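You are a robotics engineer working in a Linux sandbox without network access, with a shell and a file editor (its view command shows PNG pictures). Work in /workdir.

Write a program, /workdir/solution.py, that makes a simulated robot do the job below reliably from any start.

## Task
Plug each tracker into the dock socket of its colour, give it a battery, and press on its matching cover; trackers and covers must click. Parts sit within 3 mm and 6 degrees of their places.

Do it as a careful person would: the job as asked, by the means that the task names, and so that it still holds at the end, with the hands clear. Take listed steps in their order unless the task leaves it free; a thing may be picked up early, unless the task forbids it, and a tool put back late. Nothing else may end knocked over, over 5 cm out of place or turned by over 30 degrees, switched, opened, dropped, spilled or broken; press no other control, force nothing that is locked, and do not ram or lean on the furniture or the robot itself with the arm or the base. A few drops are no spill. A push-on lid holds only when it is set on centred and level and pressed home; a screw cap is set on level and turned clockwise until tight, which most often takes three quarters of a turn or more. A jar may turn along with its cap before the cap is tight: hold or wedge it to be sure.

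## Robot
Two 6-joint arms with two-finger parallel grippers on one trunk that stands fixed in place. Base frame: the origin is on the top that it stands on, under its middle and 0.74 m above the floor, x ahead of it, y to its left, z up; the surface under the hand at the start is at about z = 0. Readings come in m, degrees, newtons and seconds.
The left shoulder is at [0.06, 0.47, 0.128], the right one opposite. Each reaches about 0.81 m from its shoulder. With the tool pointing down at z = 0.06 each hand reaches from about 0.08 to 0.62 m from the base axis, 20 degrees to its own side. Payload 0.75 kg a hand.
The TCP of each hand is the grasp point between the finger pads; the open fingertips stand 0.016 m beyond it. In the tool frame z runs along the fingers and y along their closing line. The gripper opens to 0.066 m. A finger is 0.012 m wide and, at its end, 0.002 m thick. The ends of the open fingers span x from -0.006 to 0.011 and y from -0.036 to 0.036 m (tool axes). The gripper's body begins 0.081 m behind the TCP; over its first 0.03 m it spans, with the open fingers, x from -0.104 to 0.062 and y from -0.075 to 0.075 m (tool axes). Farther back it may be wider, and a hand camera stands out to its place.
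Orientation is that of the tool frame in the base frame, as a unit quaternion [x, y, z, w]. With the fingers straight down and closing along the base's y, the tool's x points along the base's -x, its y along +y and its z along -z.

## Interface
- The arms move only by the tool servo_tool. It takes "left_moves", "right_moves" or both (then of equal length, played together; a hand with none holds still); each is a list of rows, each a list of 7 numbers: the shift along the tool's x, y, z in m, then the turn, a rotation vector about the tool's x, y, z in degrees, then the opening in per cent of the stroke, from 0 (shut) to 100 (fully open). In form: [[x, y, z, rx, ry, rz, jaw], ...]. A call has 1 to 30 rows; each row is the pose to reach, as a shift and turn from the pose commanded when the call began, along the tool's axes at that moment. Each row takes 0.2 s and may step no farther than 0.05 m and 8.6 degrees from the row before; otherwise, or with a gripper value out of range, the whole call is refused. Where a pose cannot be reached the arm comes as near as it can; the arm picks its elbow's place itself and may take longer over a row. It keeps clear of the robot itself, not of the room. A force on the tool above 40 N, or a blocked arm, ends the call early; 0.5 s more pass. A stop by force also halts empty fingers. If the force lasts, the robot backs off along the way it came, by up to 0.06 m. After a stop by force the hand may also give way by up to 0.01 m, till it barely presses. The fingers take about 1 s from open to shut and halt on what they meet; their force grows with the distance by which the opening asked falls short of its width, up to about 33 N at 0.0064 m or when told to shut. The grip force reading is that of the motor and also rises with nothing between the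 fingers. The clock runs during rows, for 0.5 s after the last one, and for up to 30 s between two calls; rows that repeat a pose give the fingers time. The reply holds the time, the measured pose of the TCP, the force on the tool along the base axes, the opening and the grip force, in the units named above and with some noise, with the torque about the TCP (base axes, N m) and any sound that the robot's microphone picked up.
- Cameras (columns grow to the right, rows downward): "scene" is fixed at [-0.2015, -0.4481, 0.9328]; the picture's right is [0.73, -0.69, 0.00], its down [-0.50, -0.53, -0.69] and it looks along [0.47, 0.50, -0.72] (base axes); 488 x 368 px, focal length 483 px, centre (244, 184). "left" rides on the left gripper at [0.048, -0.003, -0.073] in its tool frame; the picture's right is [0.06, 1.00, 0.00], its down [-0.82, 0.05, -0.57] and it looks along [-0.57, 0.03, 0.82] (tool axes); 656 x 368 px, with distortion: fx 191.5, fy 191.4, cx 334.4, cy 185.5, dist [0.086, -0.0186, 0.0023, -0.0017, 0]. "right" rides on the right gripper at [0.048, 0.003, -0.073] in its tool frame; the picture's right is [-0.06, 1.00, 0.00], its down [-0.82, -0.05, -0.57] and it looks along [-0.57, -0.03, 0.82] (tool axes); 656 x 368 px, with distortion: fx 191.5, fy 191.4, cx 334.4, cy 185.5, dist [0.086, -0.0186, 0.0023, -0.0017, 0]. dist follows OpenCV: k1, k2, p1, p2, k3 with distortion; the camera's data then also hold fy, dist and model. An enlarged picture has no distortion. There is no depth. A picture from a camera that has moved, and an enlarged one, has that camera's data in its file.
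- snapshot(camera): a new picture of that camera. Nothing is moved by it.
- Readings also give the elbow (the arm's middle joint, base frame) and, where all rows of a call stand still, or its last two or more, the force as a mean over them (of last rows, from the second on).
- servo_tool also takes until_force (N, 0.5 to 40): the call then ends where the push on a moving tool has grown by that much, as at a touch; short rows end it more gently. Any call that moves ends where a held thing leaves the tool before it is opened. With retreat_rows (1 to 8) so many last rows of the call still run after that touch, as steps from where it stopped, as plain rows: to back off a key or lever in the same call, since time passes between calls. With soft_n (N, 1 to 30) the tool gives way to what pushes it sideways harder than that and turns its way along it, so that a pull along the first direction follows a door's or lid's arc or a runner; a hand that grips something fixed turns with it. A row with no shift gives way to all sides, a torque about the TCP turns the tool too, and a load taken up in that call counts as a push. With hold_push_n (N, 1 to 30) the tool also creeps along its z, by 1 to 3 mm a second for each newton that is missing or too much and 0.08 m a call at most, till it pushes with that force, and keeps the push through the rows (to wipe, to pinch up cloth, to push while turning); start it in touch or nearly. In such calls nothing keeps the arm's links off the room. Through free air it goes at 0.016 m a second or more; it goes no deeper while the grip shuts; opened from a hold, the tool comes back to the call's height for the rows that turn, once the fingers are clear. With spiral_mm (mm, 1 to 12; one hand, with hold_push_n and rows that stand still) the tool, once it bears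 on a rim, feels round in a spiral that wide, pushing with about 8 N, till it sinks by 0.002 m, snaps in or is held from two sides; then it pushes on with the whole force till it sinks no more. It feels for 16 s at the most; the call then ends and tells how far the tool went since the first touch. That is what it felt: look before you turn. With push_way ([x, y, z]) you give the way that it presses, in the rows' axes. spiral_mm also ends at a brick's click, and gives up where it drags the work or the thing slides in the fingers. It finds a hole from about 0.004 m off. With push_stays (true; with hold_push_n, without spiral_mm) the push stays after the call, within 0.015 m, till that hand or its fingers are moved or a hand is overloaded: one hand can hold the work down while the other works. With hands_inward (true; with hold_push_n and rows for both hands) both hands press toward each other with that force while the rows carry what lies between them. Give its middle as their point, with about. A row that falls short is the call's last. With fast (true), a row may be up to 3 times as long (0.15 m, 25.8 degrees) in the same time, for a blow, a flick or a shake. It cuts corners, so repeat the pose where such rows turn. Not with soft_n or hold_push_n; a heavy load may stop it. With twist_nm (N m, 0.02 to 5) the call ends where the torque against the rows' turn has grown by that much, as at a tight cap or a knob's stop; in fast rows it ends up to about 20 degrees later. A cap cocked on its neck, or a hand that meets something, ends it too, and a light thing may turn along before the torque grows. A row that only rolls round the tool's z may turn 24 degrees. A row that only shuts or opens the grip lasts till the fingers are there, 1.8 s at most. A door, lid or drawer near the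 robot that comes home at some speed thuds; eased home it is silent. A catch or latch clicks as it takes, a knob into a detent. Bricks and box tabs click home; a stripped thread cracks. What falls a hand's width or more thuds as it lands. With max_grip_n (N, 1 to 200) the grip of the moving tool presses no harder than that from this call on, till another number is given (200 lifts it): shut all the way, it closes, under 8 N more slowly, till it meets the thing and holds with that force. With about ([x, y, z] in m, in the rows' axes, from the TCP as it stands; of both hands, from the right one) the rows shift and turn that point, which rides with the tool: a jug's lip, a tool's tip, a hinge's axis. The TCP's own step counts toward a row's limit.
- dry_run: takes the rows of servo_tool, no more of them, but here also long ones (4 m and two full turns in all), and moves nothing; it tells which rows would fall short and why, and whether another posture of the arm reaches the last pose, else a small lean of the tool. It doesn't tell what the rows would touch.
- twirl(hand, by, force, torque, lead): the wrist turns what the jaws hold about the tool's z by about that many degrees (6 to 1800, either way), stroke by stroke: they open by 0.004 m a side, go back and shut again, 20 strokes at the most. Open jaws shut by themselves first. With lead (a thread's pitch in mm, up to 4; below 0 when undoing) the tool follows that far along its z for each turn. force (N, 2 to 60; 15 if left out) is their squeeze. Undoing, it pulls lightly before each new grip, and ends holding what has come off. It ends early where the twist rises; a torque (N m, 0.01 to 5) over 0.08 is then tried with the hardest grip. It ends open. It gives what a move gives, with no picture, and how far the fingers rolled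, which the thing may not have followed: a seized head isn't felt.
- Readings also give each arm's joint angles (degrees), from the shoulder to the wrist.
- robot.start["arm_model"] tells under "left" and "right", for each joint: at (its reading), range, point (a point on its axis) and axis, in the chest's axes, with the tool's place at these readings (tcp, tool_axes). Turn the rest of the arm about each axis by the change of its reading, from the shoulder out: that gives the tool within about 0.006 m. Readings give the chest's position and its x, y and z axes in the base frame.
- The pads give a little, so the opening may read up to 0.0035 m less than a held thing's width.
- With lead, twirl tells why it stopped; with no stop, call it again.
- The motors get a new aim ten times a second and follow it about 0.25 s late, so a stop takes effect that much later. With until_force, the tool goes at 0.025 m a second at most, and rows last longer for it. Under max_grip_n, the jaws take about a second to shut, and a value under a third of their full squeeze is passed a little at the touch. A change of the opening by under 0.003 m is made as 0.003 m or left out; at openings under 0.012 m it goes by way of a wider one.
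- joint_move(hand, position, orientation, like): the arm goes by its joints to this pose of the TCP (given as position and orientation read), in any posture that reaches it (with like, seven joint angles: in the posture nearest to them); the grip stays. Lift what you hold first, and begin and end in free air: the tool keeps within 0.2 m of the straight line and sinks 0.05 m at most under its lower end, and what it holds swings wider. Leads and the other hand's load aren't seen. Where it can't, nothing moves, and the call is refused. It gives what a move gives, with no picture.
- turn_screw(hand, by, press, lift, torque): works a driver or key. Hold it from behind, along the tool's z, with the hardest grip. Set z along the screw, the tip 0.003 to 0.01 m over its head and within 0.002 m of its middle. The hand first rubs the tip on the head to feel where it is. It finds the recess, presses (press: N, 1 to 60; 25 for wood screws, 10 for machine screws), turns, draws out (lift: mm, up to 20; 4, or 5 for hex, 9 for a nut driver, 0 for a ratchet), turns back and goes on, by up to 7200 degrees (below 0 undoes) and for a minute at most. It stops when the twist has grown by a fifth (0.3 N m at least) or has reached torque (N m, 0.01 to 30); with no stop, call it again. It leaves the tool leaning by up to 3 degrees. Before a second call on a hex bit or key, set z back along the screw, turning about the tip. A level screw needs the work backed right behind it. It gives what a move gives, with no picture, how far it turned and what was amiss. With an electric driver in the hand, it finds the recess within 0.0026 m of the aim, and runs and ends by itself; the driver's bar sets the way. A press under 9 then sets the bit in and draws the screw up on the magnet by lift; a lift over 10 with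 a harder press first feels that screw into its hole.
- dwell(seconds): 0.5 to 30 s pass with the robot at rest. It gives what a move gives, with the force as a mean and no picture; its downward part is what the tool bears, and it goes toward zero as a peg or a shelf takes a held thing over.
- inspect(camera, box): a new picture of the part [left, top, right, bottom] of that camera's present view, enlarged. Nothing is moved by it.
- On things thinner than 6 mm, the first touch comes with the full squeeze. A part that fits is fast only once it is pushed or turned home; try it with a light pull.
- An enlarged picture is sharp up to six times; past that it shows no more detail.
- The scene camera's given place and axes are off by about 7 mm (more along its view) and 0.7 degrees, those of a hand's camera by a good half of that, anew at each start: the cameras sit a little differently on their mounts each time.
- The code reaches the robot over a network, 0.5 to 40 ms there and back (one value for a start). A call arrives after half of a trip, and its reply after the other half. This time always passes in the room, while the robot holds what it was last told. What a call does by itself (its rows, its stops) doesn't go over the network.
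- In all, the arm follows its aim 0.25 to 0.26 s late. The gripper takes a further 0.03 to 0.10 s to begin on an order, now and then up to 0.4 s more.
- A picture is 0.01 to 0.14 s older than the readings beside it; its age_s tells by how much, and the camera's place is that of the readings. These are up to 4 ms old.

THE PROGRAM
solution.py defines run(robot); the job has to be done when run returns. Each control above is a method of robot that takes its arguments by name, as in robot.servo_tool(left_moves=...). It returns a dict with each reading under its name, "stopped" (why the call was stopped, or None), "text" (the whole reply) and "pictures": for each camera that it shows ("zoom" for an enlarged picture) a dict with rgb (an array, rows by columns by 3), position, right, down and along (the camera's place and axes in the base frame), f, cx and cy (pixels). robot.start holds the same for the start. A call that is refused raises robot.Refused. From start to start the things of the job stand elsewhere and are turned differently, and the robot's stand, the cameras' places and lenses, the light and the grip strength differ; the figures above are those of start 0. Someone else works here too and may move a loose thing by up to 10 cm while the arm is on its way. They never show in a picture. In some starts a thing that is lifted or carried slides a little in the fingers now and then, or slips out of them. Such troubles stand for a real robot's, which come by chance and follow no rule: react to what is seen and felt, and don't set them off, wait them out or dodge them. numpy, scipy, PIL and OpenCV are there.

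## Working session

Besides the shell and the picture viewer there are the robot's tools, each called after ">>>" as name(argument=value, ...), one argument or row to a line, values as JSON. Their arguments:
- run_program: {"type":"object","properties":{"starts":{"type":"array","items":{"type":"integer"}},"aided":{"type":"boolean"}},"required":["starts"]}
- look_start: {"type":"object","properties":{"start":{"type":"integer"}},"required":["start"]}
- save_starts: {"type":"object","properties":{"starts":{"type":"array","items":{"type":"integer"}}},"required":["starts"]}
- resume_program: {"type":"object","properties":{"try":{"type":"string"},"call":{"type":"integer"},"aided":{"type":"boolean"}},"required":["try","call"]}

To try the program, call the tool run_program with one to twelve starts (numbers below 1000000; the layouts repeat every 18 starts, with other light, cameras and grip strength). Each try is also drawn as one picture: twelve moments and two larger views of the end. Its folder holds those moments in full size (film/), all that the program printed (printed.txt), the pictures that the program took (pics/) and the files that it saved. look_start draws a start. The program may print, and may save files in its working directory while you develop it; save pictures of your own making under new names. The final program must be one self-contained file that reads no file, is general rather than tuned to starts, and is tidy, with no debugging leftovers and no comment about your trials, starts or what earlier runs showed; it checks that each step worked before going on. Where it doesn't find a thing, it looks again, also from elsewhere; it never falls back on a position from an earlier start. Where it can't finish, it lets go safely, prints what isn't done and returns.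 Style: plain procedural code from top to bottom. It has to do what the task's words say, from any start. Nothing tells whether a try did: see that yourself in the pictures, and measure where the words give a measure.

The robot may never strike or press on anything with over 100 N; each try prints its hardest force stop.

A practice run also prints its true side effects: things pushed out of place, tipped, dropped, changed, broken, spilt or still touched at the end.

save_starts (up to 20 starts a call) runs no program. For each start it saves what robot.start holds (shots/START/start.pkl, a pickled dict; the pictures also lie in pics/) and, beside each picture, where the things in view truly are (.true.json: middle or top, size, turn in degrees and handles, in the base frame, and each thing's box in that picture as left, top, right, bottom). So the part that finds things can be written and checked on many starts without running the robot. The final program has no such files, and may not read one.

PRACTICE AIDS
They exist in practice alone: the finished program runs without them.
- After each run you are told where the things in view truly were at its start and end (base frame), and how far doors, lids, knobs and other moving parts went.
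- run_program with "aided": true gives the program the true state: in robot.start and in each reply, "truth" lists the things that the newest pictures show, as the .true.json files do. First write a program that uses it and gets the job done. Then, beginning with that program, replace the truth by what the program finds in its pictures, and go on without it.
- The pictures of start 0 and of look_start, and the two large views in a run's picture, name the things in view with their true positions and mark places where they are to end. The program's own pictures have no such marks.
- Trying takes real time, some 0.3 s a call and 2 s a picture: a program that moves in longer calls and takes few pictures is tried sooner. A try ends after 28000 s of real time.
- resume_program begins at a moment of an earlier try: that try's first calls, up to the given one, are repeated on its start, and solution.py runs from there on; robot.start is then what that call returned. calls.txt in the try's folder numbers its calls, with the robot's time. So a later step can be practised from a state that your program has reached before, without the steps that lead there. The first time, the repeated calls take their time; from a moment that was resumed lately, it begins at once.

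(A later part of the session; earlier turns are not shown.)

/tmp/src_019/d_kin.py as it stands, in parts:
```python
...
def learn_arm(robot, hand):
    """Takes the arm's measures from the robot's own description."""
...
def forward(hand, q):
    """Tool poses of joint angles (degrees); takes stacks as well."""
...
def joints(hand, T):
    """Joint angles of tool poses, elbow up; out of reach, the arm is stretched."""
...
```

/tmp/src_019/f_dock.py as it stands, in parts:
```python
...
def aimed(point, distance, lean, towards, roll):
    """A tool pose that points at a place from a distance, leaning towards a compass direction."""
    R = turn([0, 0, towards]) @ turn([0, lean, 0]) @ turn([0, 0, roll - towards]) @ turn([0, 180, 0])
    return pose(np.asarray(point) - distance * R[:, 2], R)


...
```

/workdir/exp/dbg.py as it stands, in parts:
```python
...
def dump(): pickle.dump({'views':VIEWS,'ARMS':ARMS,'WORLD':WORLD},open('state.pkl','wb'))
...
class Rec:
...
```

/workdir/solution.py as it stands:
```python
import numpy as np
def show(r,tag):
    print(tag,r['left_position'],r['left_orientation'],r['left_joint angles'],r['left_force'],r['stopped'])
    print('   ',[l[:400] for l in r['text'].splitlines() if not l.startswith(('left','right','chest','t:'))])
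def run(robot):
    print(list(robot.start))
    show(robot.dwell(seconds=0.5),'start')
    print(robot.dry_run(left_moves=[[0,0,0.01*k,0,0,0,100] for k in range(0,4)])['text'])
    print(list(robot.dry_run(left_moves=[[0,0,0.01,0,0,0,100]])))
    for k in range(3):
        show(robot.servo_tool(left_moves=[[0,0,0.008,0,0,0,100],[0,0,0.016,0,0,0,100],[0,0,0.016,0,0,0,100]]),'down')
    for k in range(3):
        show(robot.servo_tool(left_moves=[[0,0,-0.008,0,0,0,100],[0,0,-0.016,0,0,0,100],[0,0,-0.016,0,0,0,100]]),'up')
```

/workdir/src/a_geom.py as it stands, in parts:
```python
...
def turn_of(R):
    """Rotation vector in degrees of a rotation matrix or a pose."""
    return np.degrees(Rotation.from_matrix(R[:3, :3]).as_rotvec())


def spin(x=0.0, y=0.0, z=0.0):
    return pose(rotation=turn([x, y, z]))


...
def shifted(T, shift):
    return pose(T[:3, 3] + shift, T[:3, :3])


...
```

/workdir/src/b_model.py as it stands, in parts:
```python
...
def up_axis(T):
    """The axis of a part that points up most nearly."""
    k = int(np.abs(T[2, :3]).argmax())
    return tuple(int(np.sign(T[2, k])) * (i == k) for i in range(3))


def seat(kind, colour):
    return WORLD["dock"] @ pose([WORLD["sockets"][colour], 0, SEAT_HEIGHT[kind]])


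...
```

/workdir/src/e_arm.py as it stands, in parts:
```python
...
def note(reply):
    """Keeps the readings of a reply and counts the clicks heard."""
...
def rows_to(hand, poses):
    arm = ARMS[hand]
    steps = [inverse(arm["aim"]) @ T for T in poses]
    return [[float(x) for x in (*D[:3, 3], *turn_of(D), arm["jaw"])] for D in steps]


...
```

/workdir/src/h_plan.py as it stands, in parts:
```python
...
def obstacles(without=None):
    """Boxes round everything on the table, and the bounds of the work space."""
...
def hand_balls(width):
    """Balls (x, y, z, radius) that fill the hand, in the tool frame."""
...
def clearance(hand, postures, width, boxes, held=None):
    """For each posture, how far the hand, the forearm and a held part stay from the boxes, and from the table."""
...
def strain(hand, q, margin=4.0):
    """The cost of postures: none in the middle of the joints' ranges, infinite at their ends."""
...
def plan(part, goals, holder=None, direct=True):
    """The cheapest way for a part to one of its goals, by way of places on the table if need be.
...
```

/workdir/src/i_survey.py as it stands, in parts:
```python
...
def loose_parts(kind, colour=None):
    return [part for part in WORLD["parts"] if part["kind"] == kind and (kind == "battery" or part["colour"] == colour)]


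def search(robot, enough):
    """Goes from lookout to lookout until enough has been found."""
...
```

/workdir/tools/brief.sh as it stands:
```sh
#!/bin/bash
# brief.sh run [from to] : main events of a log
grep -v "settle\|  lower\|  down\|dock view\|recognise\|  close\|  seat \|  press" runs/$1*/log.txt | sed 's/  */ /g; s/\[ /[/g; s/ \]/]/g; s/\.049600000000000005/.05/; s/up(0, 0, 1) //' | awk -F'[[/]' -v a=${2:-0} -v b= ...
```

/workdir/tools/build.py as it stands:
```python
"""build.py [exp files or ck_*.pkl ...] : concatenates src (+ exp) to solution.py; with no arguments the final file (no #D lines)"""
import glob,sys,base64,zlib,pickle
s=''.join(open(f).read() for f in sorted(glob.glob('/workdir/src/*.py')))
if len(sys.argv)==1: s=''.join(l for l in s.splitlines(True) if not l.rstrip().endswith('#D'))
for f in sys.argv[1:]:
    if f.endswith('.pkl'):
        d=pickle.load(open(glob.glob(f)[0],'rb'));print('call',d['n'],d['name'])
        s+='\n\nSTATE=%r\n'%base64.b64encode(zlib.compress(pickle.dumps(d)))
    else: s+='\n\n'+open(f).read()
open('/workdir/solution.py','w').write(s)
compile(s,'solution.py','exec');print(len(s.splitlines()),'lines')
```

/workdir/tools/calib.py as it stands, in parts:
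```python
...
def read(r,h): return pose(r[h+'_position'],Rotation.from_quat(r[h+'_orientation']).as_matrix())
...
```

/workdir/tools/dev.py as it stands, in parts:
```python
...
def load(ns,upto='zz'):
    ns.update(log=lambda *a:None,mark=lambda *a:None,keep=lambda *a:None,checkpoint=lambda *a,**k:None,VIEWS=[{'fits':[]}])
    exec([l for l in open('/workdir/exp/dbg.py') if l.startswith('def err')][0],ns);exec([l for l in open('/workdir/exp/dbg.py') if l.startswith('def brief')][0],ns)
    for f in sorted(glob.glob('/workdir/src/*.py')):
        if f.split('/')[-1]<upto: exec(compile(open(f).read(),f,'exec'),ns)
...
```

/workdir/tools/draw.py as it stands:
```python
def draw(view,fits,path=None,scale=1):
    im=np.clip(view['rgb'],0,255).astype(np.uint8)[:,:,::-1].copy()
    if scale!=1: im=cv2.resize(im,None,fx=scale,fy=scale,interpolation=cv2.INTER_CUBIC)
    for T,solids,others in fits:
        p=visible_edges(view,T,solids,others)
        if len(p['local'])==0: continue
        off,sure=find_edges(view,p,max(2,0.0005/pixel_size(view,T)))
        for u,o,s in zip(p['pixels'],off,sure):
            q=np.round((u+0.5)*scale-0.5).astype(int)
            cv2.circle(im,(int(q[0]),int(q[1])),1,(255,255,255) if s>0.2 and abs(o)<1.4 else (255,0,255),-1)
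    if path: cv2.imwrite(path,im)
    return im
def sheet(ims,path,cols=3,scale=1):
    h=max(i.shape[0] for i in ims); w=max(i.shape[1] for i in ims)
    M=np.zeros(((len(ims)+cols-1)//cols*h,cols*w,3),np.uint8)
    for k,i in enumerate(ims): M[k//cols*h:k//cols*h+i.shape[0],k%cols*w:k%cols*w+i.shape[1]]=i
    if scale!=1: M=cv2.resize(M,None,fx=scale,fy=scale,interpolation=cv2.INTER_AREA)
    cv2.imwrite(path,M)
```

>>> resume_program(
  try="022_start8",
  call=76,
)

```text
start 8: the program ran to its end; ended at 145 s after 9 calls; force stops 0; side effects: none; picture: runs/023_start8/film.png
truly, at the start (base frame, m): backup battery middle [0.412, -0.217, 0.016], turned -118.0 degrees; backup battery middle [0.139, -0.199, 0.016], turned -102.0 degrees; backup battery middle [0.297, -0.375, 0.016], turned 13.0 degrees; blue tracker middle [0.222, 0.479, 0.014], turned -142.0 degrees; blue tracker cover middle [0.381, 0.16, 0.013], turned -78.0 degrees; orange tracker middle [0.206, -0.008, 0.014], turned 89.0 degrees; orange tracker cover middle [0.437, 0.503, 0.013], turned -145.0 degrees; green tracker middle [0.438, 0.009, 0.014], turned -125.0 degrees; green tracker cover middle [0.206, 0.393, 0.013], turned 126.0 degrees; tracker holder middle [0.285, 0.285, 0.011], turned -90.0 degrees; battery holder middle [0.285, -0.25, 0.01], turned -90.0 degrees; leaflet middle [0.577, 0.134, 0.133], turned -90.0 degrees
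truly, at the end (base frame, m): backup battery middle [0.412, -0.217, 0.016], turned -118.0 degrees; backup battery middle [0.139, -0.199, 0.016], turned -102.0 degrees; backup battery middle [0.297, -0.375, 0.016], turned 13.0 degrees; blue tracker middle [0.222, 0.479, 0.014], turned -142.0 degrees; blue tracker cover middle [0.381, 0.16, 0.013], turned -78.0 degrees; orange tracker middle [0.206, -0.008, 0.014], turned 89.0 degrees; orange tracker cover middle [0.437, 0.503, 0.013], turned -145.0 degrees; green tracker middle [0.438, 0.009, 0.014], turned -125.0 degrees; green tracker cover middle [0.206, 0.393, 0.013], turned 126.0 degrees; tracker holder middle [0.285, 0.285, 0.011], turned -90.0 degrees; battery holder middle [0.285, -0.25, 0.01], turned -90.0 degrees
['stopped', 'text', 't', 'left_position', 'left_orientation', 'left_force', 'left_moment', 'left_width', 'left_finger_force', 'left_joint angles', 'left_elbow', 'right_position', 'right_orientation', 'right_force', 'right_moment', 'right_width', 'right_finger_force', 'right_joint angles', 'right_elbow', 'chest position', 'chest axes', '2.80 times; it has an f, cx and cy of its own', 'pictures', 'arm_model']
start [0.224, 0.48, 0.0475] [0.437, 0.895, 0.044, -0.083] [6.2, -20.2, 0.0, 148.6, -9.3, 59.3, -40.6] [2.3, 0.2, 5.3] None
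    []
left hand would fall short: row 2, 3, 4 (row 2: the arm would meet the robot's body; short by 0.004 m and 0.0 degrees; no clear posture reaches the last pose from here; it does with the tool turned by [-9.0, 12.0, 3.0] degrees about the base axes)
['stopped', 'text', 'every row is in reach', 'pictures']
down [0.2232, 0.4801, 0.0424] [0.438, 0.894, 0.044, -0.082] [6.1, -19.5, 0.0, 149.4, -9.5, 57.7, -40.4] [1.7, -1.8, 8.2] None
    []
down [0.223, 0.4801, 0.0422] [0.438, 0.894, 0.044, -0.082] [6.1, -19.5, 0.0, 149.4, -9.5, 57.7, -40.4] [1.2, -2.1, 7.7] None
    []
down [0.2228, 0.4802, 0.0421] [0.438, 0.894, 0.044, -0.083] [6.1, -19.5, 0.0, 149.5, -9.5, 57.7, -40.4] [0.5, -2.6, 6.9] None
    []
up [0.2186, 0.48, 0.0514] [0.436, 0.894, 0.041, -0.096] [6.6, -20.7, 0.0, 148.3, -9.2, 61.7, -40.4] [-0.2, 2.0, -10.8] None
    []
up [0.2228, 0.4767, 0.0658] [0.436, 0.894, 0.042, -0.097] [7.6, -22.1, 0.0, 146.0, -8.9, 65.4, -40.1] [0.9, 0.0, -10.4] None
    []
up [0.2245, 0.4748, 0.0818] [0.436, 0.894, 0.043, -0.096] [8.1, -23.8, 0.0, 143.7, -8.6, 69.4, -40.1] [-0.4, 1.2, -10.0] None
    []
```

```bash
cd /workdir && tools/brief.sh 022_start12 470 800 150 | grep -v "  grip\|miss\|deliver" | head -70
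```

```text
[472/131] grip cov or [332. -6. 112.] a0.98 r0.99 v0.89 m2136 ok [0.1 0.1 -0.2 -0.1 0.3 -0.1] 0.0489
[474/132] grip cov or [334. -4. 81.] a0.99 r0.99 v0.89 m2044 ok [0.1 -0. -0.1 0. 0.3 0.1] 0.0489
[477/133] grip cov or [336. -4. 70.] a0.99 r1.00 v0.89 m2055 ok [0. -0. -0. 0.2 -0. 0.1] 0.0489
[481/134] grip cov or [336. -4. 68.] a0.99 r1.00 v0.89 m2038 ok [0.1 -0. -0. 0.1 0.2 0.] 0.0489
[487/134] stands at [0.2 0.2 5.8 -0.1 -0.7 0.5]
[488/134] spiral ['the left tool went since the first touch: [0.003, 0.0003, -0.0053]']
[488/134] felt to [3.1 0.4 0.6 0.3 -0.7 -1.6]
[496/135] seated cov or [336. -4. 54.] a0.59 r0.96 v1.00 m1225 ok [1.1 -0.1 -4.6 1. -0. 0.4]
[514/135] !! stopped in row 2 (left hand): the force on the tool passed its limit a
[516/136] seated cov or [336. -4. 55.] a0.71 r0.97 v1.00 m1124 ok [1.2 -0.4 -3.6 0.1 1.4 3.1]
[527/136] !! stopped in row 3 (left hand): the force on the tool passed its limit a
[529/137] seated cov or [335. -4. 58.] a0.23 r0.87 v1.00 m799 POOR [0.5 -0. -1. 0.1 1. 3.4]
[539/137] !! stopped in row 3 (left hand): the force on the tool passed its limit a
[540/137] PICK cover orange right [0.34 -0.] (0, 0, 1) w 0.05 lean 1.0 cost 0.6 1
[548/140] PICK cover orange left [0.35 0.] (0, 0, 1) w 0.05 lean 0.0 cost 1.3 1
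[555/144] PICK cover orange right [0.35 -0.] (0, 0, 1) w 0.05 lean 0.0 cost 1.1 1
[562/148] PICK cover orange right [0.36 -0.01] (0, 0, 1) w 0.05 lean 0.0 cost 0.8 1
[568/153] PICK cover orange right [0.36 -0.] (0, 0, 1) w 0.05 lean 0.0 cost 0.4 1
[572/156] PICK cover orange right [0.35 -0.] (0, 0, 1) w 0.05 lean 0.0 cost 0.8 1
[576/159] PICK cover orange right [0.35 -0.] (0, 0, 1) w 0.05 lean 0.0 cost 0.9 1
[582/163] PICK cover orange right [0.34 -0.01] (0, 1, 0) w 0.05 lean 40.0 cost 5.0 2
[589/166] PICK cover orange left [0.34 -0.] (1, 0, 0) w 0.0275 lean 0.0 cost 10.2 3
[594/169] PICK cover orange right [0.33 -0.02] (1, 0, 0) w 0.0252 lean 0.0 cost 11.3 3
[599/172] PICK cover orange left [0.33 -0.02] (1, 0, 0) w 0.0252 lean 10.0 cost 10.6 3
[605/175] PICK cover orange right [0.34 -0.03] (1, 0, 0) w 0.0275 lean 0.0 cost 10.1 3
[610/178] PICK cover orange left [0.33 0.01] (1, 0, 0) w 0.0252 lean 0.0 cost 11.2 3
[615/181] PICK cover orange right [0.35 -0.01] (1, 0, 0) w 0.0252 lean 0.0 cost 11.3 3
[630/186] grip cov or [353. 2. 125.] up(1, 0, 0) a0.64 r0.95 v0.83 m1376 ok [13. 0.3 -14.8 0.5 28.7 0.7] 0.0269
[633/187] grip cov or [169. -53. 76.] up(0, 1, 0) a0.78 r0.93 v0.94 m1762 ok [-0.2 -0.2 -8.2 0.3 59.5 0.7] 0.0269
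[634/188] grip cov or [169. -53. 76.] up(0, 1, 0) a0.79 r0.93 v0.94 m1490 ok [0. -0.1 0.1 0.4 -0. -0.] 0.0269
[636/189] grip cov or [123. -95. 63.] up(0, 1, 0) a0.70 r0.88 v0.94 m1436 ok [0.1 0.1 0. -0.1 -0.1 -0.] 0.0269
[639/191] grip cov or [127. -94. 30.] up(0, 1, 0) a0.70 r0.88 v0.94 m1447 ok [0. -0. -0.3 -0.1 0. 0.] 0.0269
[644/191] NO PLAN cover ['orange']
[644/191] PICK cover green left [0.26 0.33] (0, 0, 1) w 0.05 lean 1.0 cost 2.5 2
[657/195] grip cov gr [263. 333. 49.] a0.99 r0.98 v0.89 m2188 ok [0. -0.2 0.3 0.3 0.7 0.2] 0.0489
[659/196] grip cov gr [160. 40. 51.] a0.98 r0.95 v0.89 m2084 ok [-0. 0.2 0.2 -0.2 0.5 -0.1] 0.0489
[662/198] grip cov gr [160. 39. 18.] a0.96 r0.95 v0.89 m2104 ok [-0. 0. -0. -0.1 -0. -0.] 0.0489
[670/198] PICK cover green right [0.16 0.04] (0, 0, 1) w 0.05 lean 0.0 cost 0.0 1
[686/202] grip cov gr [159. 39. 40.] a0.96 r0.99 v0.89 m2231 ok [-1. -0.6 -0.1 -0.1 -0.7 -0.2] 0.0489
[688/203] grip cov gr [326. -85. 109.] a0.99 r0.99 v0.89 m2025 ok [0.3 0.1 -0.1 -0.1 0.8 0.] 0.0489
[690/204] grip cov gr [329. -85. 80.] a0.95 r0.99 v0.89 m1955 ok [0.3 -0. -0.1 0.1 0.6 0.] 0.0489
[694/205] grip cov gr [334. -88. 69.] a0.98 r0.98 v0.89 m1960 ok [-0.1 0.1 -0.1 -0.1 -0.5 0.3] 0.0489
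[698/205] stands at [-0.2 -0.2 6. 0.7 -1. -0.6]
[699/205] !! heard: snap stopped in row 3 (right hand): it sank and bears again, or is held fro
[699/205] spiral ['the right tool went since the first touch: [0.0008, 0.0003, -0.0066]', 'heard: snap', 'stops so far: 3, the hardest at 52 N', 'stop
[699/205] felt to [0.6 0.7 -0.6 1.7 -1.3 0.2]
[703/206] seated cov gr [333. -88. 59.] a1.00 r0.99 v1.00 m1666 ok [-0.8 0.2 0.2 -0.2 2.1 0.2]
[703/206] PICK cover blue left [0.48 0.35] (0, 0, 1) w 0.05 lean 1.0 cost 0.0 1
[716/210] grip cov bl [470. 353. 40.] a1.00 r1.00 v0.89 m2308 ok [0.3 -0.1 0.3 0. 0.3 -0.1] 0.0489
[719/211] grip cov bl [330. 80. 109.] a0.77 r0.99 v0.89 m2002 ok [-0.4 0.3 1.4 -0.3 1. -0.2] 0.0489
[721/212] grip cov bl [331. 78. 76.] a0.85 r1.00 v0.90 m2046 ok [-0.1 0.2 0.2 -0.2 0.2 -0.2] 0.0489
[725/213] grip cov bl [338. 81. 70.] a0.90 r1.00 v0.89 m2074 ok [1.3 -0.3 -1.3 0.1 1.3 0.] 0.0489
[729/214] grip cov bl [336. 81. 69.] a0.81 r1.00 v0.90 m1973 ok [-1.2 0.4 1.1 0.1 -1.3 0.2] 0.0489
[733/214] stands at [-0.9 -0.2 0.3 0.2 1.3 0.]
[735/214] !! heard: snap
[739/215] seated cov bl [336. 82. 59.] a1.00 r0.99 v1.00 m1737 ok [0.3 0.3 -0. 0.4 0.3 -0.2]
[741/215] real 1346 cpu 195
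```

```bash
cd /workdir && tools/brief.sh 022_start9 0 800 150 | grep -B4 -A3 "stopped" | head -50
```

```text
[208/72] miss [-0.2 1.6 -1.] 0.8
[210/73] grip tra or [242. -3. 51.] a0.91 r0.98 v0.90 m1114 ok [0.1 -0. -0.1 0.1 0.1 0.] 0.0493
[210/73] miss [0.2 1.2 -0.4] 0.2
[217/73] stands at [0.7 -1.8 11. -0.5 -0.4 -0.1]
[218/73] !! stopped in row 3 (left hand): it sank and bears again, or is held from
[218/73] spiral ['the left tool went since the first touch: [-0.0015, 0.0039, -0.0108]', 'stopped in row 3 (left hand): it sank and bears again, or is
[218/73] felt to [-0.7 1.5 0.2 -1.8 -1.1 0.1]
[229/74] seated tra or [244. -2. 35.] a1.00 r0.97 v1.00 m1336 ok [1.2 -0.5 0. -0.8 -4. 0.9]
[242/74] !! heard: snap
--
[465/127] miss [0.5 1.5 0.5] 0.3
[469/128] grip cov or [242. -3. 69.] a0.80 r0.99 v0.88 m1924 ok [0. -0. -0. 0. 0. 0.] 0.0486
[469/128] miss [0.3 1.5 -0.2] 0.5
[474/128] stands at [0.8 0.3 4.7 -0.4 0.2 -0.1]
[475/128] !! heard: snap stopped in row 3 (left hand): it sank and bears again, or is held from
[475/128] spiral ['the left tool went since the first touch: [-0.0012, 0.002, -0.0068]', 'heard: snap', 'stopped in row 3 (left hand): it sank and bea
[475/128] felt to [0.1 0.9 -1.8 -2.5 -1.7 0.3]
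[479/129] seated cov or [242. -2. 58.] a1.00 r0.98 v1.00 m1465 ok [-0.4 -0.3 -0.8 -0.3 -0.8 0.3]
[479/129] PICK cover green left [0.05 0.26] (0, 0, 1) w 0.0275 lean 10.0 cost 1.4 1
--
[511/137] grip cov gr [242. -88. 68.] a0.95 r0.99 v0.93 m1496 ok [-0.1 -0. 0.1 0.1 -0.1 0.] 0.0269
[511/137] miss [0.7 1. 0.3] 0.4
[518/137] stands at [0.8 -2.1 2.6 0. 0. 0.]
[530/138] seated cov gr [243. -87. 61.] a0.13 r0.79 v1.00 m634 POOR [0.1 -0. 2.6 -0.1 0. 0.1]
[549/138] !! stopped in row 3 (left hand): the force on the tool passed its limit a
[551/139] seated cov gr [242. -87. 59.] a0.01 r0.78 v1.00 m479 POOR [-0.3 -0. 0.5 0. -0.1 0.1]
[566/139] !! stopped in row 3 (left hand): the force on the tool passed its limit a
[568/140] seated cov gr [243. -87. 59.] a0.00 r0.78 v1.00 m517 POOR [0. 0. 0. 0. 0. 0.]
[581/140] !! stopped in row 2 (left hand): the force on the tool passed its limit a
[582/140] PICK cover green right [0.24 -0.09] (0, 0, 1) w 0.05 lean 0.0 cost 0.5 1
[597/144] grip cov gr [243. -92. 111.] a0.80 r0.96 v0.90 m2085 ok [1.7 -1.6 -2.4 7.4 0.1 4.1] 0.0509
[597/144] deliver 0 [0.24 -0.09 0.06] 0.1
--
[604/147] miss [0.5 1.2 0.1] 0.3
[607/148] grip cov gr [242. -88. 69.] a0.83 r0.97 v0.91 m1949 ok [-0. -0. -0. -0. -0.2 -0.1] 0.0509
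[607/148] miss [-0. 1.1 -0.5] 0.4
[616/148] stands at [-0.1 0.6 5.2 0.4 -0. 0.6]
[617/148] !! heard: snap stopped in row 3 (right hand): it sank and bears again, or is held fro
[617/148] spiral ['the right tool went since the first touch: [-0.0001, 0.0008, -0.0069]', 'heard: snap', 'stops so far: 3, the hardest at 44 N', 'sto
[617/148] felt to [0.1 1.6 -1.7 0.8 -1.2 -0.7]
[621/149] seated cov gr [243. -88. 56.] a0.85 r0.99 v1.00 m1599 ok [0.4 -1.2 -2.7 -2.4 -3.4 1.8]
--
[645/156] miss [1.2 0.9 -0.4] 0.6
[647/157] grip cov bl [242. 82. 69.] a0.96 r0.99 v0.91 m1620 ok [0. -0. -0. 0. 0. 0.] 0.0269
[647/157] miss [0.4 0.8 -0.2] 0.5
[653/157] stands at [0.6 -1.2 3.4 -1. -0.3 0.1]
[654/157] !! heard: snap stopped in row 3 (left hand): it sank and bears again, or is held from
[654/157] spiral ['the left tool went since the first touch: [0.0001, 0.0021, -0.004]', 'heard: snap', 'stops so far: 3, the hardest at 44 N', 'stoppe
[654/157] felt to [0.4 -0.3 -0.6 -3.7 -0.1 -0.]
[658/158] seated cov bl [242. 83. 58.] a1.00 r1.00 v1.00 m1573 ok [-0.7 -0.2 -0.3 -1.2 0.7 0.4]
```

```bash
cd /workdir && cat tools/show.py; python3 tools/show.py 022_start12 3 0.7 134 135 136 137 138 139 && cp view/a.png view/b.png && python3 tools/show.py 022_start9 3 0.7 137 138 139 140 141 143; sed 's/  */ /g; s/\[ /[/g; s/ \]/]/g' runs/022_start12/log.txt | awk -F'[[/]' '$2>=481 && $2<=541' | cut -c1-150
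```

```text
"""show.py run cols scale idx... : overlay fits of kept views"""
exec(open('/workdir/tools/dev.py').read());load(globals());exec(open('/workdir/tools/draw.py').read())
d=state(sys.argv[1]);V=d['views']
if len(sys.argv)==2: print(' '.join(f"{i}:{v['tag']}" for i,v in enumerate(V)));sys.exit()
ims=[]
for i in sys.argv[4:]:
    v=V[int(i)];v['rgb']=v['rgb'].astype(np.float32);im=draw(v,v.get('fits',[]));cv2.putText(im,f"{i} {v['tag']}",(4,16),0,.6,(0,255,255),1);ims.append(im)
sheet(ims,'/workdir/view/a.png',int(sys.argv[2]),float(sys.argv[3]))
[481/134] grip cov or [336. -4. 68.] up(0, 0, 1) a0.99 r1.00 v0.89 m2038 ok [0.1 -0. -0. 0.1 0.2 0.] 0.0489
[481/134] seat [0.4 -0.1 0.2 -0.1 -0.1 -0.] 0.9 347
[481/134] miss [-1.1 0.9 0.8] 0.6
[481/134] settle [-0.2 0.2 0.9] [-0. 0. -0.]
[482/134] settle [0. -0.1 -1.2] [-0. 0. -0.]
[483/134] lower -0.1 7.7 [4.1 -5.2 5.7]
[484/134] lower -0.3 4.7 [4.4 -9.1 11.2]
[485/134] lower 2.5 4.7 [6.5 -14.7 16.8]
[486/134] lower 5.3 4.7 [9.1 -15.9 20.3]
[487/134] lower 8.1 4.8 [8.1 -14.7 21.4]
[487/134] stands at [0.2 0.2 5.8 -0.1 -0.7 0.5]
[488/134] spiral ['the left tool went since the first touch: [0.003, 0.0003, -0.0053]']
[488/134] felt to [3.1 0.4 0.6 0.3 -0.7 -1.6]
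[489/134] press [0. 0. 0. 0. 0. 0.] [-7.5 18.4 15.2] 3 None
[490/134] press [-0.1 0. -0.1 -0.1 -0.1 -0.] [3.7 -1.3 26.6] 3 None
[491/134] press [0.1 0. -0.2 -0.2 -0.2 0.1] [3.6 -1.1 31.2] 3 None
[492/134] press [0.2 0. -0.3 -0.4 -0.3 0.2] [3.4 0.3 35.3] 3 None
[496/135] seated cov or [336. -4. 54.] up(0, 0, 1) a0.59 r0.96 v1.00 m1225 ok [1.1 -0.1 -4.6 1. -0. 0.4]
[498/135] settle [2.5 2.9 2.1] [-0. -0. 0.]
[499/135] settle [1.8 0.4 -3.8] [0. -0. 0.]
[500/135] settle [0.9 1.7 -1.2] [0. 0. 0.]
[501/135] settle [0.9 0.7 -1.2] [0. 0. 0.]
[502/135] settle [-0.4 0.5 -1.6] [0. -0. 0.]
[503/135] settle [-0. 0.1 -0.2] [0. 0. 0.]
[504/135] lower -0.1 11.1 [3.3 -7.7 7.3]
[505/135] lower 0.7 9.1 [2.8 -6.9 7.4]
[506/135] lower 3.2 8.8 [10.2 -17.3 19.3]
[507/135] press [-0.1 0.3 -0.1 -0.2 -0.3 0.] [10.9 -19.7 19.4] 3 None
[508/135] press [0.1 0.2 -0.2 -0.5 -0.4 0.] [8.8 -15.9 21.8] 3 None
[509/135] press [0.5 0.7 -0.3 -0.8 -0.7 0.] [8.7 -15.7 24.7] 3 None
[510/135] press [0.6 0.7 -0.3 -0.9 -0.8 0.] [7.3 -14.6 27.1] 3 None
[511/135] press [0.8 0.7 -0.3 -1.2 -1. -0.] [7.2 -12.9 31.7] 3 None
[512/135] press [1. 0.8 -0.3 -1.6 -1.2 -0.] [7.6 -14.1 35.9] 3 None
[513/135] press [1.3 0.6 -0.3 -1.8 -1.3 0.1] [6.9 -12. 36.9] 3 None
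[514/135] !! stopped in row 2 (left hand): the force on the tool passed its limit a
[514/135] press [1.5 0.6 0. -1.9 -1.4 0.1] [-1.6 3.7 -0.1] 3 stopped in row 2 (left hand): the force on the tool passed its limit at 40 N (the reading
[516/136] seated cov or [336. -4. 55.] up(0, 0, 1) a0.71 r0.97 v1.00 m1124 ok [1.2 -0.4 -3.6 0.1 1.4 3.1]
[518/136] settle [1.1 -2.7 -4.1] [-0.9 -0.4 0.1]
[519/136] settle [1.8 1.6 -25.] [0. 0. -0.]
[520/136] settle [-0.2 1.5 -2.9] [2.3 1.3 -0.2]
[521/136] settle [0.3 -0.2 0.3] [0. -0. -0.]
[522/136] lower 0.3 11.5 [3.2 -7.5 7.4]
[523/136] lower 1.3 9.7 [2.8 -7.4 9.4]
[524/136] lower 3.9 9.5 [9.2 -17.2 19.3]
[525/136] press [0.4 0.2 0. -0.6 -0.6 0.] [5.8 -11.7 25.] 3 None
[526/136] press [0.9 0.7 -0.3 -1.1 -1. 0.1] [1.7 -1.5 29.6] 3 None
[527/136] !! stopped in row 3 (left hand): the force on the tool passed its limit a
[527/136] press [1.2 0.8 -0.1 -1.4 -1.2 0.1] [-0.9 4.1 1.1] 3 stopped in row 3 (left hand): the force on the tool passed its limit at 40 N (the readin
[529/137] seated cov or [335. -4. 58.] up(0, 0, 1) a0.23 r0.87 v1.00 m799 POOR [0.5 -0. -1. 0.1 1. 3.4]
[531/137] settle [0.2 -0.4 -12.7] [0. 0. 0.]
[532/137] settle [2. 2. -24.1] [0. 0. -0.]
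[533/137] settle [0.3 -0.3 -3.5] [2.6 1.2 -0.]
[534/137] settle [0.3 0.4 0.6] [-0. -0. -0.]
[535/137] lower 0.3 11.5 [2. -5.3 7.3]
[536/137] lower 2.0 10.4 [4.9 -12. 13.9]
[537/137] lower 4.7 10.3 [2.4 -5.4 15.3]
[538/137] press [1.1 0.6 0.1 -1.3 -0.9 0.1] [3.8 -8.6 32.7] 3 None
[539/137] !! stopped in row 3 (left hand): the force on the tool passed its limit a
[539/137] press [1.4 0.9 0.3 -1.9 -1.3 0.2] [-4.4 9.6 -1.] 3 stopped in row 3 (left hand): the force on the tool passed its limit at 52 N (the reading
[540/137] PICK cover orange right [0.34 -0.] (0, 0, 1) w 0.049600000000000005 lean 1.0 cost 0.6 1
```

View /workdir/view/b.png

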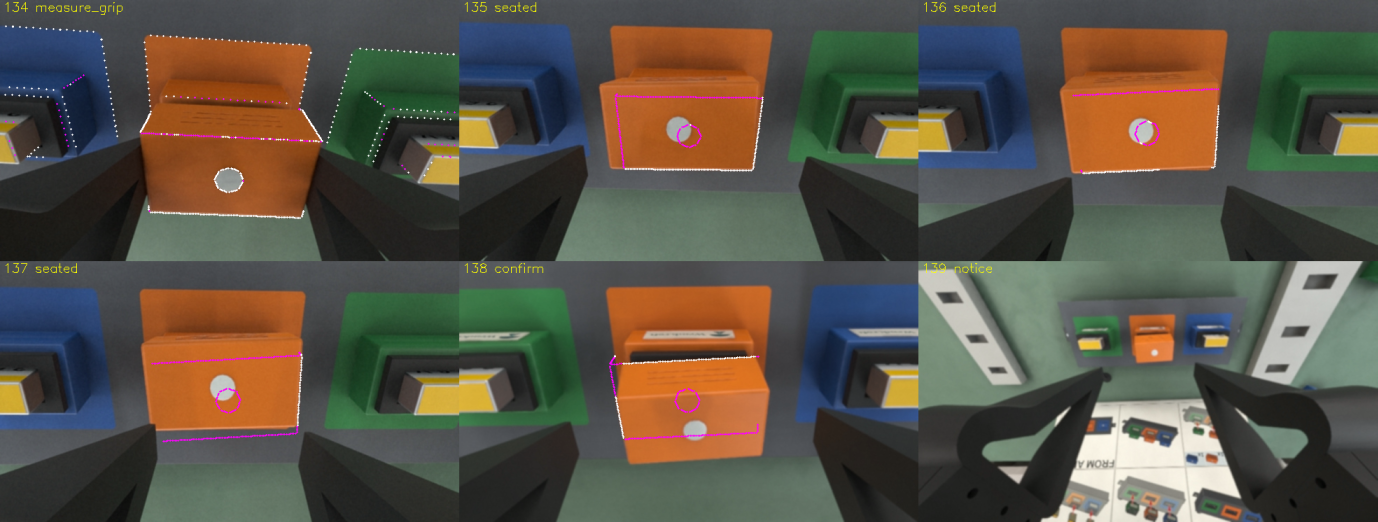

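View /workdir/view/a.png

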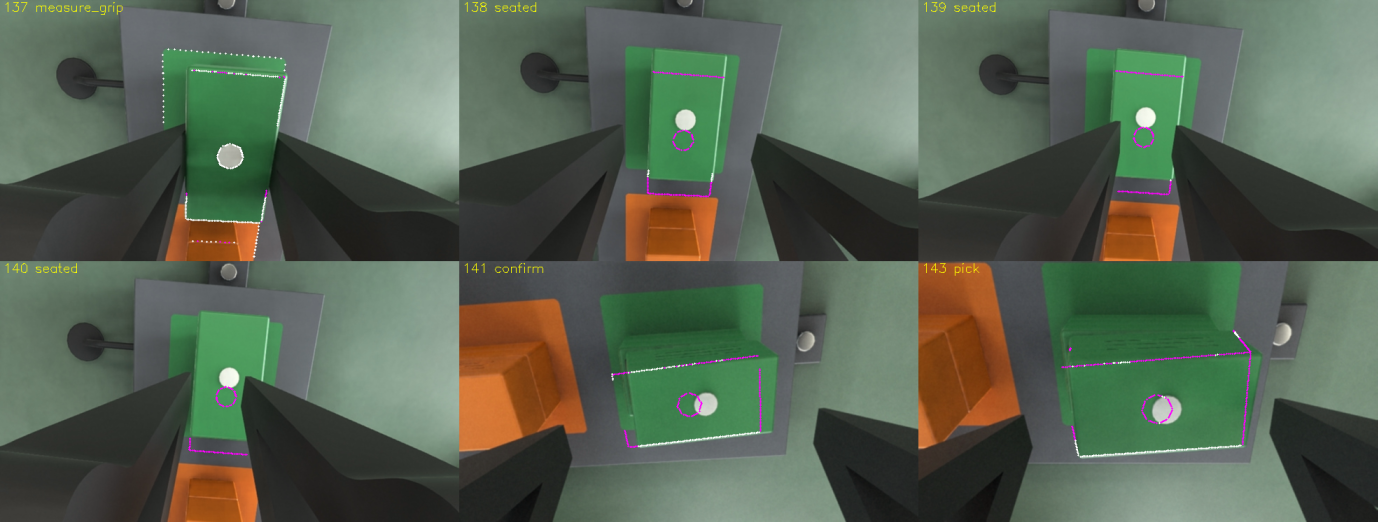

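```bash
cd /workdir && cat > exp/map.py <<'EOF'
import re
def run(robot):
    robot=Rec(robot)
    for hand in HANDS: ARMS[hand]=learn_arm(robot,hand)
    note(robot.start)
    rng=np.random.default_rng(1);out=[];t=time.time()
    while len(out)<700:
        hand=HANDS[rng.integers(2)];sh=ARMS[hand]['shoulder']*[1,1,0];side=np.sign(sh[1])
        kind=rng.choice(3,p=[.55,.35,.1])
        if kind==0: a=np.radians(rng.uniform(-110,40))*side;c=sh;r=rng.uniform(0.07,0.16)
        elif kind==1: a=np.radians(rng.uniform(-40,110))*side;c=np.zeros(3);r=rng.uniform(0.02,0.10)
        else: a=np.radians(rng.uniform(-110,40))*side;c=sh;r=rng.uniform(0.16,0.3)
        u=np.array([np.cos(a),np.sin(a),0]);p=c+r*u+UP*rng.choice([0.02,0.02,0.03,0.07,0.12])
        T=aimed(p,0,rng.choice([0,0,10,20,30,45]),rng.uniform(0,360),rng.uniform(0,360))
        d=u*0.15 if kind<2 else UP*0.1
        Ts=np.array([shifted(T,d*k/20) for k in range(20,-1,-1)]);Q=joints(hand,Ts)
        ok=np.isfinite(strain(hand,Q,0.0))
        n=len(ok) if ok.all() else int(np.argmin(ok))
        if n<6 or np.abs(np.diff(Q[:n],axis=0)).max()>30: continue
        way=forward(hand,np.linspace(joints(hand,ARMS[hand]['aim']),joints(hand,shifted(Ts[0],UP*0.1)),9)[1:])
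        try: r=robot.dry_run(**{hand+'_moves':rows_to(hand,list(way)+list(Ts[:n]))})
        except robot.Refused as e: print('refused',e);continue
        out.append((hand,kind,Q[:n],r['text']))
    print('real',time.time()-t)
    pickle.dump((out,{h:{k:v for k,v in a.items() if k!='lens'} for h,a in ARMS.items()}),open('map.pkl','wb'))
EOF
python3 tools/build.py exp/dbg.py exp/map.py
```

```text
1666 lines
```

>>> resume_program(
  try="022_start8",
  call=0,
)

```text
refused: call: 1 to 253 in that try
```

>>> run_program(
  starts=[0],
  aided=true,
)

```text
start 0: the program ran to its end; ended at 15 s after 700 calls; force stops 0; side effects: none; picture: runs/024_start0/film.png
truly, at the start (base frame, m): backup battery middle [0.123, -0.024, 0.016], turned 138.0 degrees; backup battery middle [0.249, 0.08, 0.016], turned -56.0 degrees; backup battery middle [0.483, -0.245, 0.016], turned -105.0 degrees; blue tracker middle [0.205, 0.171, 0.014], turned -24.0 degrees; blue tracker cover middle [0.332, 0.531, 0.013], turned 31.0 degrees; orange tracker middle [0.425, 0.485, 0.014], turned 156.0 degrees; orange tracker cover middle [0.556, 0.308, 0.013], turned 81.0 degrees; green tracker middle [0.186, 0.358, 0.014], turned -170.0 degrees; green tracker cover middle [0.283, 0.465, 0.013], turned 12.0 degrees; battery holder middle [0.335, -0.25, 0.01], turned -90.0 degrees; tracker holder middle [0.335, 0.285, 0.011], turned -90.0 degrees
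truly, at the end (base frame, m): backup battery middle [0.123, -0.024, 0.016], turned 138.0 degrees; backup battery middle [0.249, 0.08, 0.016], turned -56.0 degrees; backup battery middle [0.483, -0.245, 0.016], turned -105.0 degrees; blue tracker middle [0.205, 0.171, 0.014], turned -24.0 degrees; blue tracker cover middle [0.332, 0.531, 0.013], turned 31.0 degrees; orange tracker middle [0.425, 0.485, 0.014], turned 156.0 degrees; orange tracker cover middle [0.556, 0.308, 0.013], turned 81.0 degrees; green tracker middle [0.186, 0.358, 0.014], turned -170.0 degrees; green tracker cover middle [0.283, 0.465, 0.013], turned 12.0 degrees; battery holder middle [0.335, -0.25, 0.01], turned -90.0 degrees; tracker holder middle [0.335, 0.285, 0.011], turned -90.0 degrees
real 94.09344220161438
```

```bash
cd /workdir && cat > /tmp/m.py <<'EOF'
exec(open('/workdir/tools/dev.py').read());load(globals())
import re,collections
out,A=pickle.load(open('/workdir/runs/024_start0/map.pkl','rb'));ARMS.update(A)
print(collections.Counter(re.sub(r'-?[\d.]+','N',re.sub(r'row [\d, ]+ \(','(',t))[:110] for *_,t in out).most_common(12))
print(ARMS['left']['range'])
rows=[]
for hand,kind,Q,t in out:
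    m=re.search(r'short: row ([\d, ]+)',t)
    bad=[int(x)-9 for x in m[1].replace(',',' ').split()] if m else []
    if bad and bad[0]<=0: continue
    k=bad[0] if bad else len(Q)
    rows.append((hand,kind,Q,k,t))
print(len(rows))
boxes=obstacles()
mast=boxes[:2];base=boxes[6:]
for kind,bx in((0,base),(2,base),(1,mast)):
    g=[]
    for hand,kd,Q,k,t in rows:
        if kd==kind:
            gap=clearance(hand,Q,0.066,bx)[0]
            g.append((gap[k-1],gap[k] if k<len(Q) else np.nan))
    g=np.array(g)*1000;s=~np.isnan(g[:,1])
    print(kind,len(g),s.sum(),'last ok',np.percentile(g[s,0],[0,5,25,50,75,95,100]) if s.any() else '','first bad',np.percentile(g[s,1],[0,5,25,50,75,95,100]) if s.any() else '','never',np.percentile(g[~s,0],[0,5,25,50]))
pickle.dump(rows,open('/tmp/rows.pkl','wb'))
EOF
python3 /tmp/m.py
```

```text
[('every row is in reach', 215), ("right hand would fall short: (row N: the arm would meet the robot's body; short by N m and N degrees; no clear", 194), ("left hand would fall short: (row N: the arm would meet the robot's body; short by N m and N degrees; no clear ", 171), ('right hand would fall short: (row N: joint N at its end (N is at the shoulder); short by N m and N degrees; no', 44), ('left hand would fall short: (row N: joint N at its end (N is at the shoulder); short by N m and N degrees; no ', 39), ('left hand would fall short: (row N: joint N at its end (N is at the shoulder); short by N m and N degrees; ano', 18), ('right hand would fall short: (row N: joint N at its end (N is at the shoulder); short by N m and N degrees; an', 15), ('left hand would fall short: (row N: the arm is stretched; short by N m and N degrees; another posture of the a', 2), ("right hand would fall short: (row N: the arm would meet the robot's body; short by N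 m and N degrees; another ", 1), ('left hand would fall short: (row N: the arm is stretched; short by N m and N degrees; no clear posture reaches', 1)]
[[-175.  175.]
 [-104.   70.]
 [   2.  178.]
 [-175.  175.]
 [-105.  126.]
 [-175.  175.]]
577
0 347 237 last ok [-42.927 -24.842   0.704  12.211  20.942  28.043  39.029] first bad [-48.296 -27.851  -5.848   5.005  14.255  22.466  36.166] never [-36.594 -22.134  -9.988   2.051]
2 71 6 last ok [-16.796 -16.653 -13.362   1.79    9.689  16.339  18.409] first bad [-19.397 -18.604 -13.362   1.79    9.689  16.339  18.409] never [-20.092   1.749  43.727  75.947]
1 159 119 last ok [-60.313 -46.077 -27.753 -18.458 -12.437  -6.301  -2.56 ] first bad [-63.592 -46.889 -32.191 -23.198 -17.315 -12.795  -9.442] never [-44.148 -38.799 -25.043 -14.478]
```

```bash
cd /workdir && cat > /tmp/m2.py <<'EOF'
exec(open('/workdir/tools/dev.py').read());load(globals())
import re,collections
out,A=pickle.load(open('/workdir/runs/024_start0/map.pkl','rb'));ARMS.update(A)
rows=pickle.load(open('/tmp/rows.pkl','rb'))
J=[t for *_,t in out if 'at its end' in t]
print(collections.Counter(re.search(r'\(row (\d+): joint (\d)',t).groups() for t in J).most_common(8))
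P=[];N=[]
for hand,kind,Q,k,t in rows:
    if kind==1: continue
    if k<len(Q) and 'meet' not in t: continue
    for i in range(max(0,k-3),k): N.append((hand,Q[i]))
    if k<len(Q): P.append((hand,Q[k]))
def geo(L):
    Ts=[]
    for hand,q in L:
        q=q.copy();q[0]=0;T=forward(hand,q);T[:3,3]-=ARMS[hand]['shoulder']*[1,1,0];Ts.append(T)
    return np.array(Ts)
TP,TN=geo(P),geo(N);print(len(TP),len(TN))
img=np.full((700,1400,3),255,np.uint8)
for j,d in enumerate((0.0,0.09)):
  for Ts,c in((TN,(0,160,0)),(TP,(0,0,255))):
    p=Ts[:,:3,3]-d*Ts[:,:3,2]
    for x in p: cv2.circle(img,(int(j*700+np.hypot(x[0],x[1])*2200),int(680-x[2]*2200)),2,c,-1)
  for r in np.arange(0,0.31,0.05): cv2.line(img,(int(j*700+r*2200),0),(int(j*700+r*2200),700),(200,200,200));cv2.line(img,(0,int(680-r*2200)),(1400,int(680-r*2200)),(200,200,200))
cv2.imwrite('view/a.png',img)
pickle.dump((TP,TN,P,N),open('/tmp/pn.pkl','wb'))
EOF
python3 /tmp/m2.py
```

```text
[(('7', '6'), 48), (('8', '6'), 41), (('6', '6'), 14), (('6', '5'), 5), (('9', '6'), 2), (('8', '5'), 2), (('7', '5'), 2), (('5', '5'), 2)]
243 1254
```

View /workdir/view/a.png

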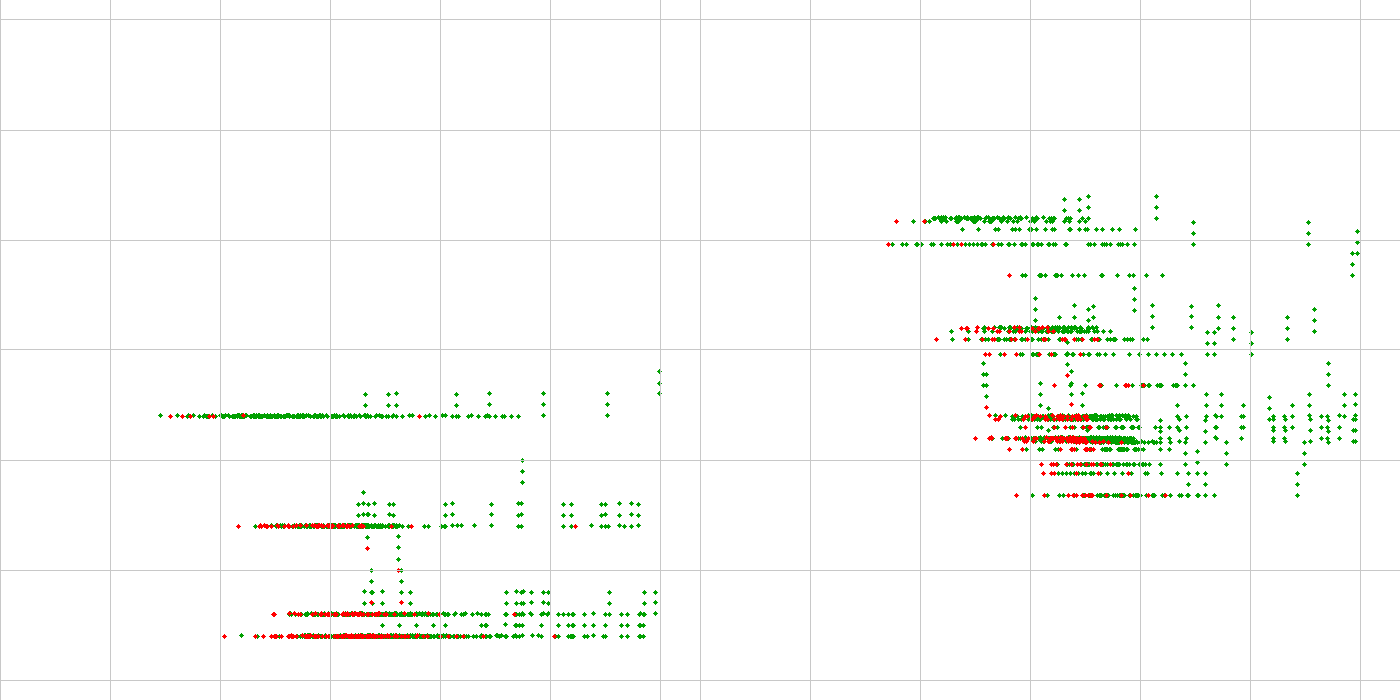

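```bash
cd /workdir && cat > /tmp/m3.py <<'EOF'
exec(open('/workdir/tools/dev.py').read());load(globals())
from scipy.optimize import minimize
out,A=pickle.load(open('/workdir/runs/024_start0/map.pkl','rb'));ARMS.update(A)
rows=pickle.load(open('/tmp/rows.pkl','rb'))
B=[];F=[]
for hand,kind,Q,k,t in rows:
    if kind==1 or (k<len(Q) and 'meet' not in t): continue
    T=forward(hand,Q);T[:,:3,3]-=ARMS[hand]['shoulder']*[1,1,0]
    if hand=='right': T=np.diag([1,-1,1,1])@T@np.diag([1,-1,1,1])
    if k<len(Q): B.append((T[k]+T[k-1])/2)
    else: F.append(T[-1])
B,F=np.array(B),np.array(F);print(len(B),len(F))
def pts(T,L): return np.asarray(L)@np.swapaxes(T[:,:3,:3],1,2)+T[:,None,:3,3]
hb=hand_balls(0.066)
def m_axis(x,T):
    p=pts(T,[(0,0,x[0]),(0,0,x[1])])-[x[2],0,x[3]]
    return (np.linalg.norm(p,axis=-1)-[x[4],x[5]]).min(1)
def m_balls(x,T):
    p=pts(T,hb[:,:3]);return (np.linalg.norm(p-[x[0],0,x[1]],axis=-1)-hb[:,3]-x[2]).min(1)
def m_box(x,T):
    p=pts(T,hb[:,:3]);o=np.abs(p-[x[0],0,0])-x[1:4]
    return (np.linalg.norm(np.maximum(o,0),axis=-1)+np.minimum(o.max(-1),0)-hb[:,3]-x[4]).min(1)
def m_box2(x,T):
    L=[(0,0,0),(0,x[7],x[5]),(0,-x[7],x[5]),(x[8],0,x[9])];p=pts(T,L);o=np.abs(p-[x[0],0,0])-x[1:4]
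    return (np.linalg.norm(np.maximum(o,0),axis=-1)+np.minimum(o.max(-1),0)-[x[4],x[6],x[6],x[10]]).min(1)
for f,x0 in((m_axis,[0,-0.09,0,0.03,0.15,0.18]),(m_balls,[0,0.03,0.12]),(m_box,[0,0.1,0.1,0.06,0.02]),(m_box2,[0,0.1,0.1,0.06,0.04,-0.09,0.04,0.05,-0.07,-0.1,0.04])):
    c=lambda x:np.sqrt(f(x,B)**2+1e-5).sum()+np.maximum(-f(x,F),0).sum()
    r=minimize(c,x0,method='Powell');r=minimize(c,r.x,method='Nelder-Mead',options={'maxfev':6000})
    print(f.__name__,r.x.round(3),np.percentile(f(r.x,B)*1000,[0,2,10,50,90,98,100]).round(),np.percentile(f(r.x,F)*1000,[0,5,50]).round())
EOF
python3 /tmp/m3.py; python3 - <<'EOF'
import json,glob
best=[]
for f in sorted(glob.glob('/workdir/shots/*/pics/*scene*.true.json')):
    d=json.load(open(f)); L=d if isinstance(d,list) else d.get('things',d)
    for t in (L if isinstance(L,list) else L.values()):
        if isinstance(t,dict) and ('tracker' in t.get('name','') or 'battery' in t.get('name','')) and 'holder' not in t['name']:
            m=t.get('middle');best.append((round(((m[0]-.06)**2+(abs(m[1])-.47)**2)**.5,3),round((m[0]**2+m[1]**2)**.5,3),f.split('/')[3],t['name'],m))
print(sorted(best)[:8]);print(sorted(best,key=lambda b:b[1])[:5])
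EOF
```

```text
243 175
m_axis [ 0.01  -0.09   0.002  0.009  0.135  0.197] [-34. -25. -15.   1.  16.  23.  42.] [-27. -16.  28.]
m_balls [-0.002 -0.001  0.125] [-34. -18. -11.   1.  12.  15.  17.] [-20.  -5.  27.]
m_box [-0.083  0.113  0.03   0.031  0.077] [-24. -15.  -8.   0.  10.  15.  21.] [-12.  -2.  28.]
m_box2 [-0.048  0.184  0.137  0.13  -0.011 -0.093 -0.01  -0.054 -0.134 -0.083 -0.028] [-33. -22. -11.   1.  14.  25.  32.] [-26.  -6.  15.]Traceback (most recent call last):
  File "<stdin>", line 7, in <module>
TypeError: 'NoneType' object is not subscriptable
```

```bash
cd /workdir && python3 - <<'EOF'
import pickle,re,collections
out,A=pickle.load(open('/workdir/runs/024_start0/map.pkl','rb'))
c=collections.Counter();ex={}
for hand,kind,Q,t in out:
    m=re.search(r'short: row ([\d, ]+)',t)
    if m:
        last=int(m[1].replace(',',' ').split()[-1])==8+len(Q);k=(last,'last pose' in t);c[k]+=1;ex[k]=(len(Q)+8,t)
print(c);[print(k,v) for k,v in ex.items()]
s=[tuple(map(float,re.search(r'short by ([\d.]+) m and ([\d.]+)',t).groups())) for *_,t in out if 'short by' in t];print(sorted(s)[:5],sorted(s,key=lambda x:x[0]*300+x[1])[:8])
EOF
cat > /tmp/q.py <<'EOF'
exec(open('/workdir/tools/dev.py').read());load(globals())
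d=pickle.load(open('/workdir/runs/022_start12/ck_644.pkl','rb'));ARMS.update(d['ARMS']);WORLD.update(d['WORLD'])
for p in WORLD['parts']: print(p['kind'],p['colour'],p['T'][:3,3],up_axis(p['T']),turn_of(p['T']),len(p.get('failed',[])))
p=loose_parts('cover','orange')[0];print(p['T'])
goals=[seat('cover','orange')@spin(z=t) for t in (0,180)]
import time;t=time.time();print(plan(p,goals),time.time()-t)
EOF
python3 /tmp/q.py
```

```text
Counter({(True, True): 473, (False, True): 12})
(True, True) (29, "left hand would fall short: row 28, 29 (row 28: the arm would meet the robot's body; short by 0.008 m and 0.0 degrees; no clear posture reaches the last pose from here; it does with the tool turned by [12.0, 27.0, 0.0] degrees about the base axes)")
(False, True) (29, 'left hand would fall short: row 6, 7, 8, 9 (row 6: joint 5 at its end (1 is at the shoulder); short by 0.011 m and 3.0 degrees; another posture of the arm reaches the last pose)')
[(0.001, 5.0), (0.002, 12.0), (0.002, 15.0), (0.002, 20.0), (0.003, 0.0)] [(0.003, 0.0), (0.003, 0.0), (0.003, 0.0), (0.003, 0.0), (0.003, 0.0), (0.003, 0.0), (0.003, 0.0), (0.003, 0.0)]
cover blue [ 0.477  0.352 -0.001] (0, 0, 1) [-0.696  0.11  68.043] 0
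cover green [0.261 0.333 0.001] (0, 0, 1) [-0.469 -0.374 76.083] 0
cover orange [0.36  0.013 0.049] (0, 1, 0) [ 69.757 -68.506 -68.514] 0
cover orange [ 0.129 -0.091  0.014] (0, 1, 0) [80.928 46.724 46.724] 0
[[ 0.018  0.    -1.     0.36 ]
 [-1.     0.    -0.018  0.013]
 [ 0.     1.     0.     0.049]
 [ 0.     0.     0.     1.   ]]
None 2.572502851486206
```

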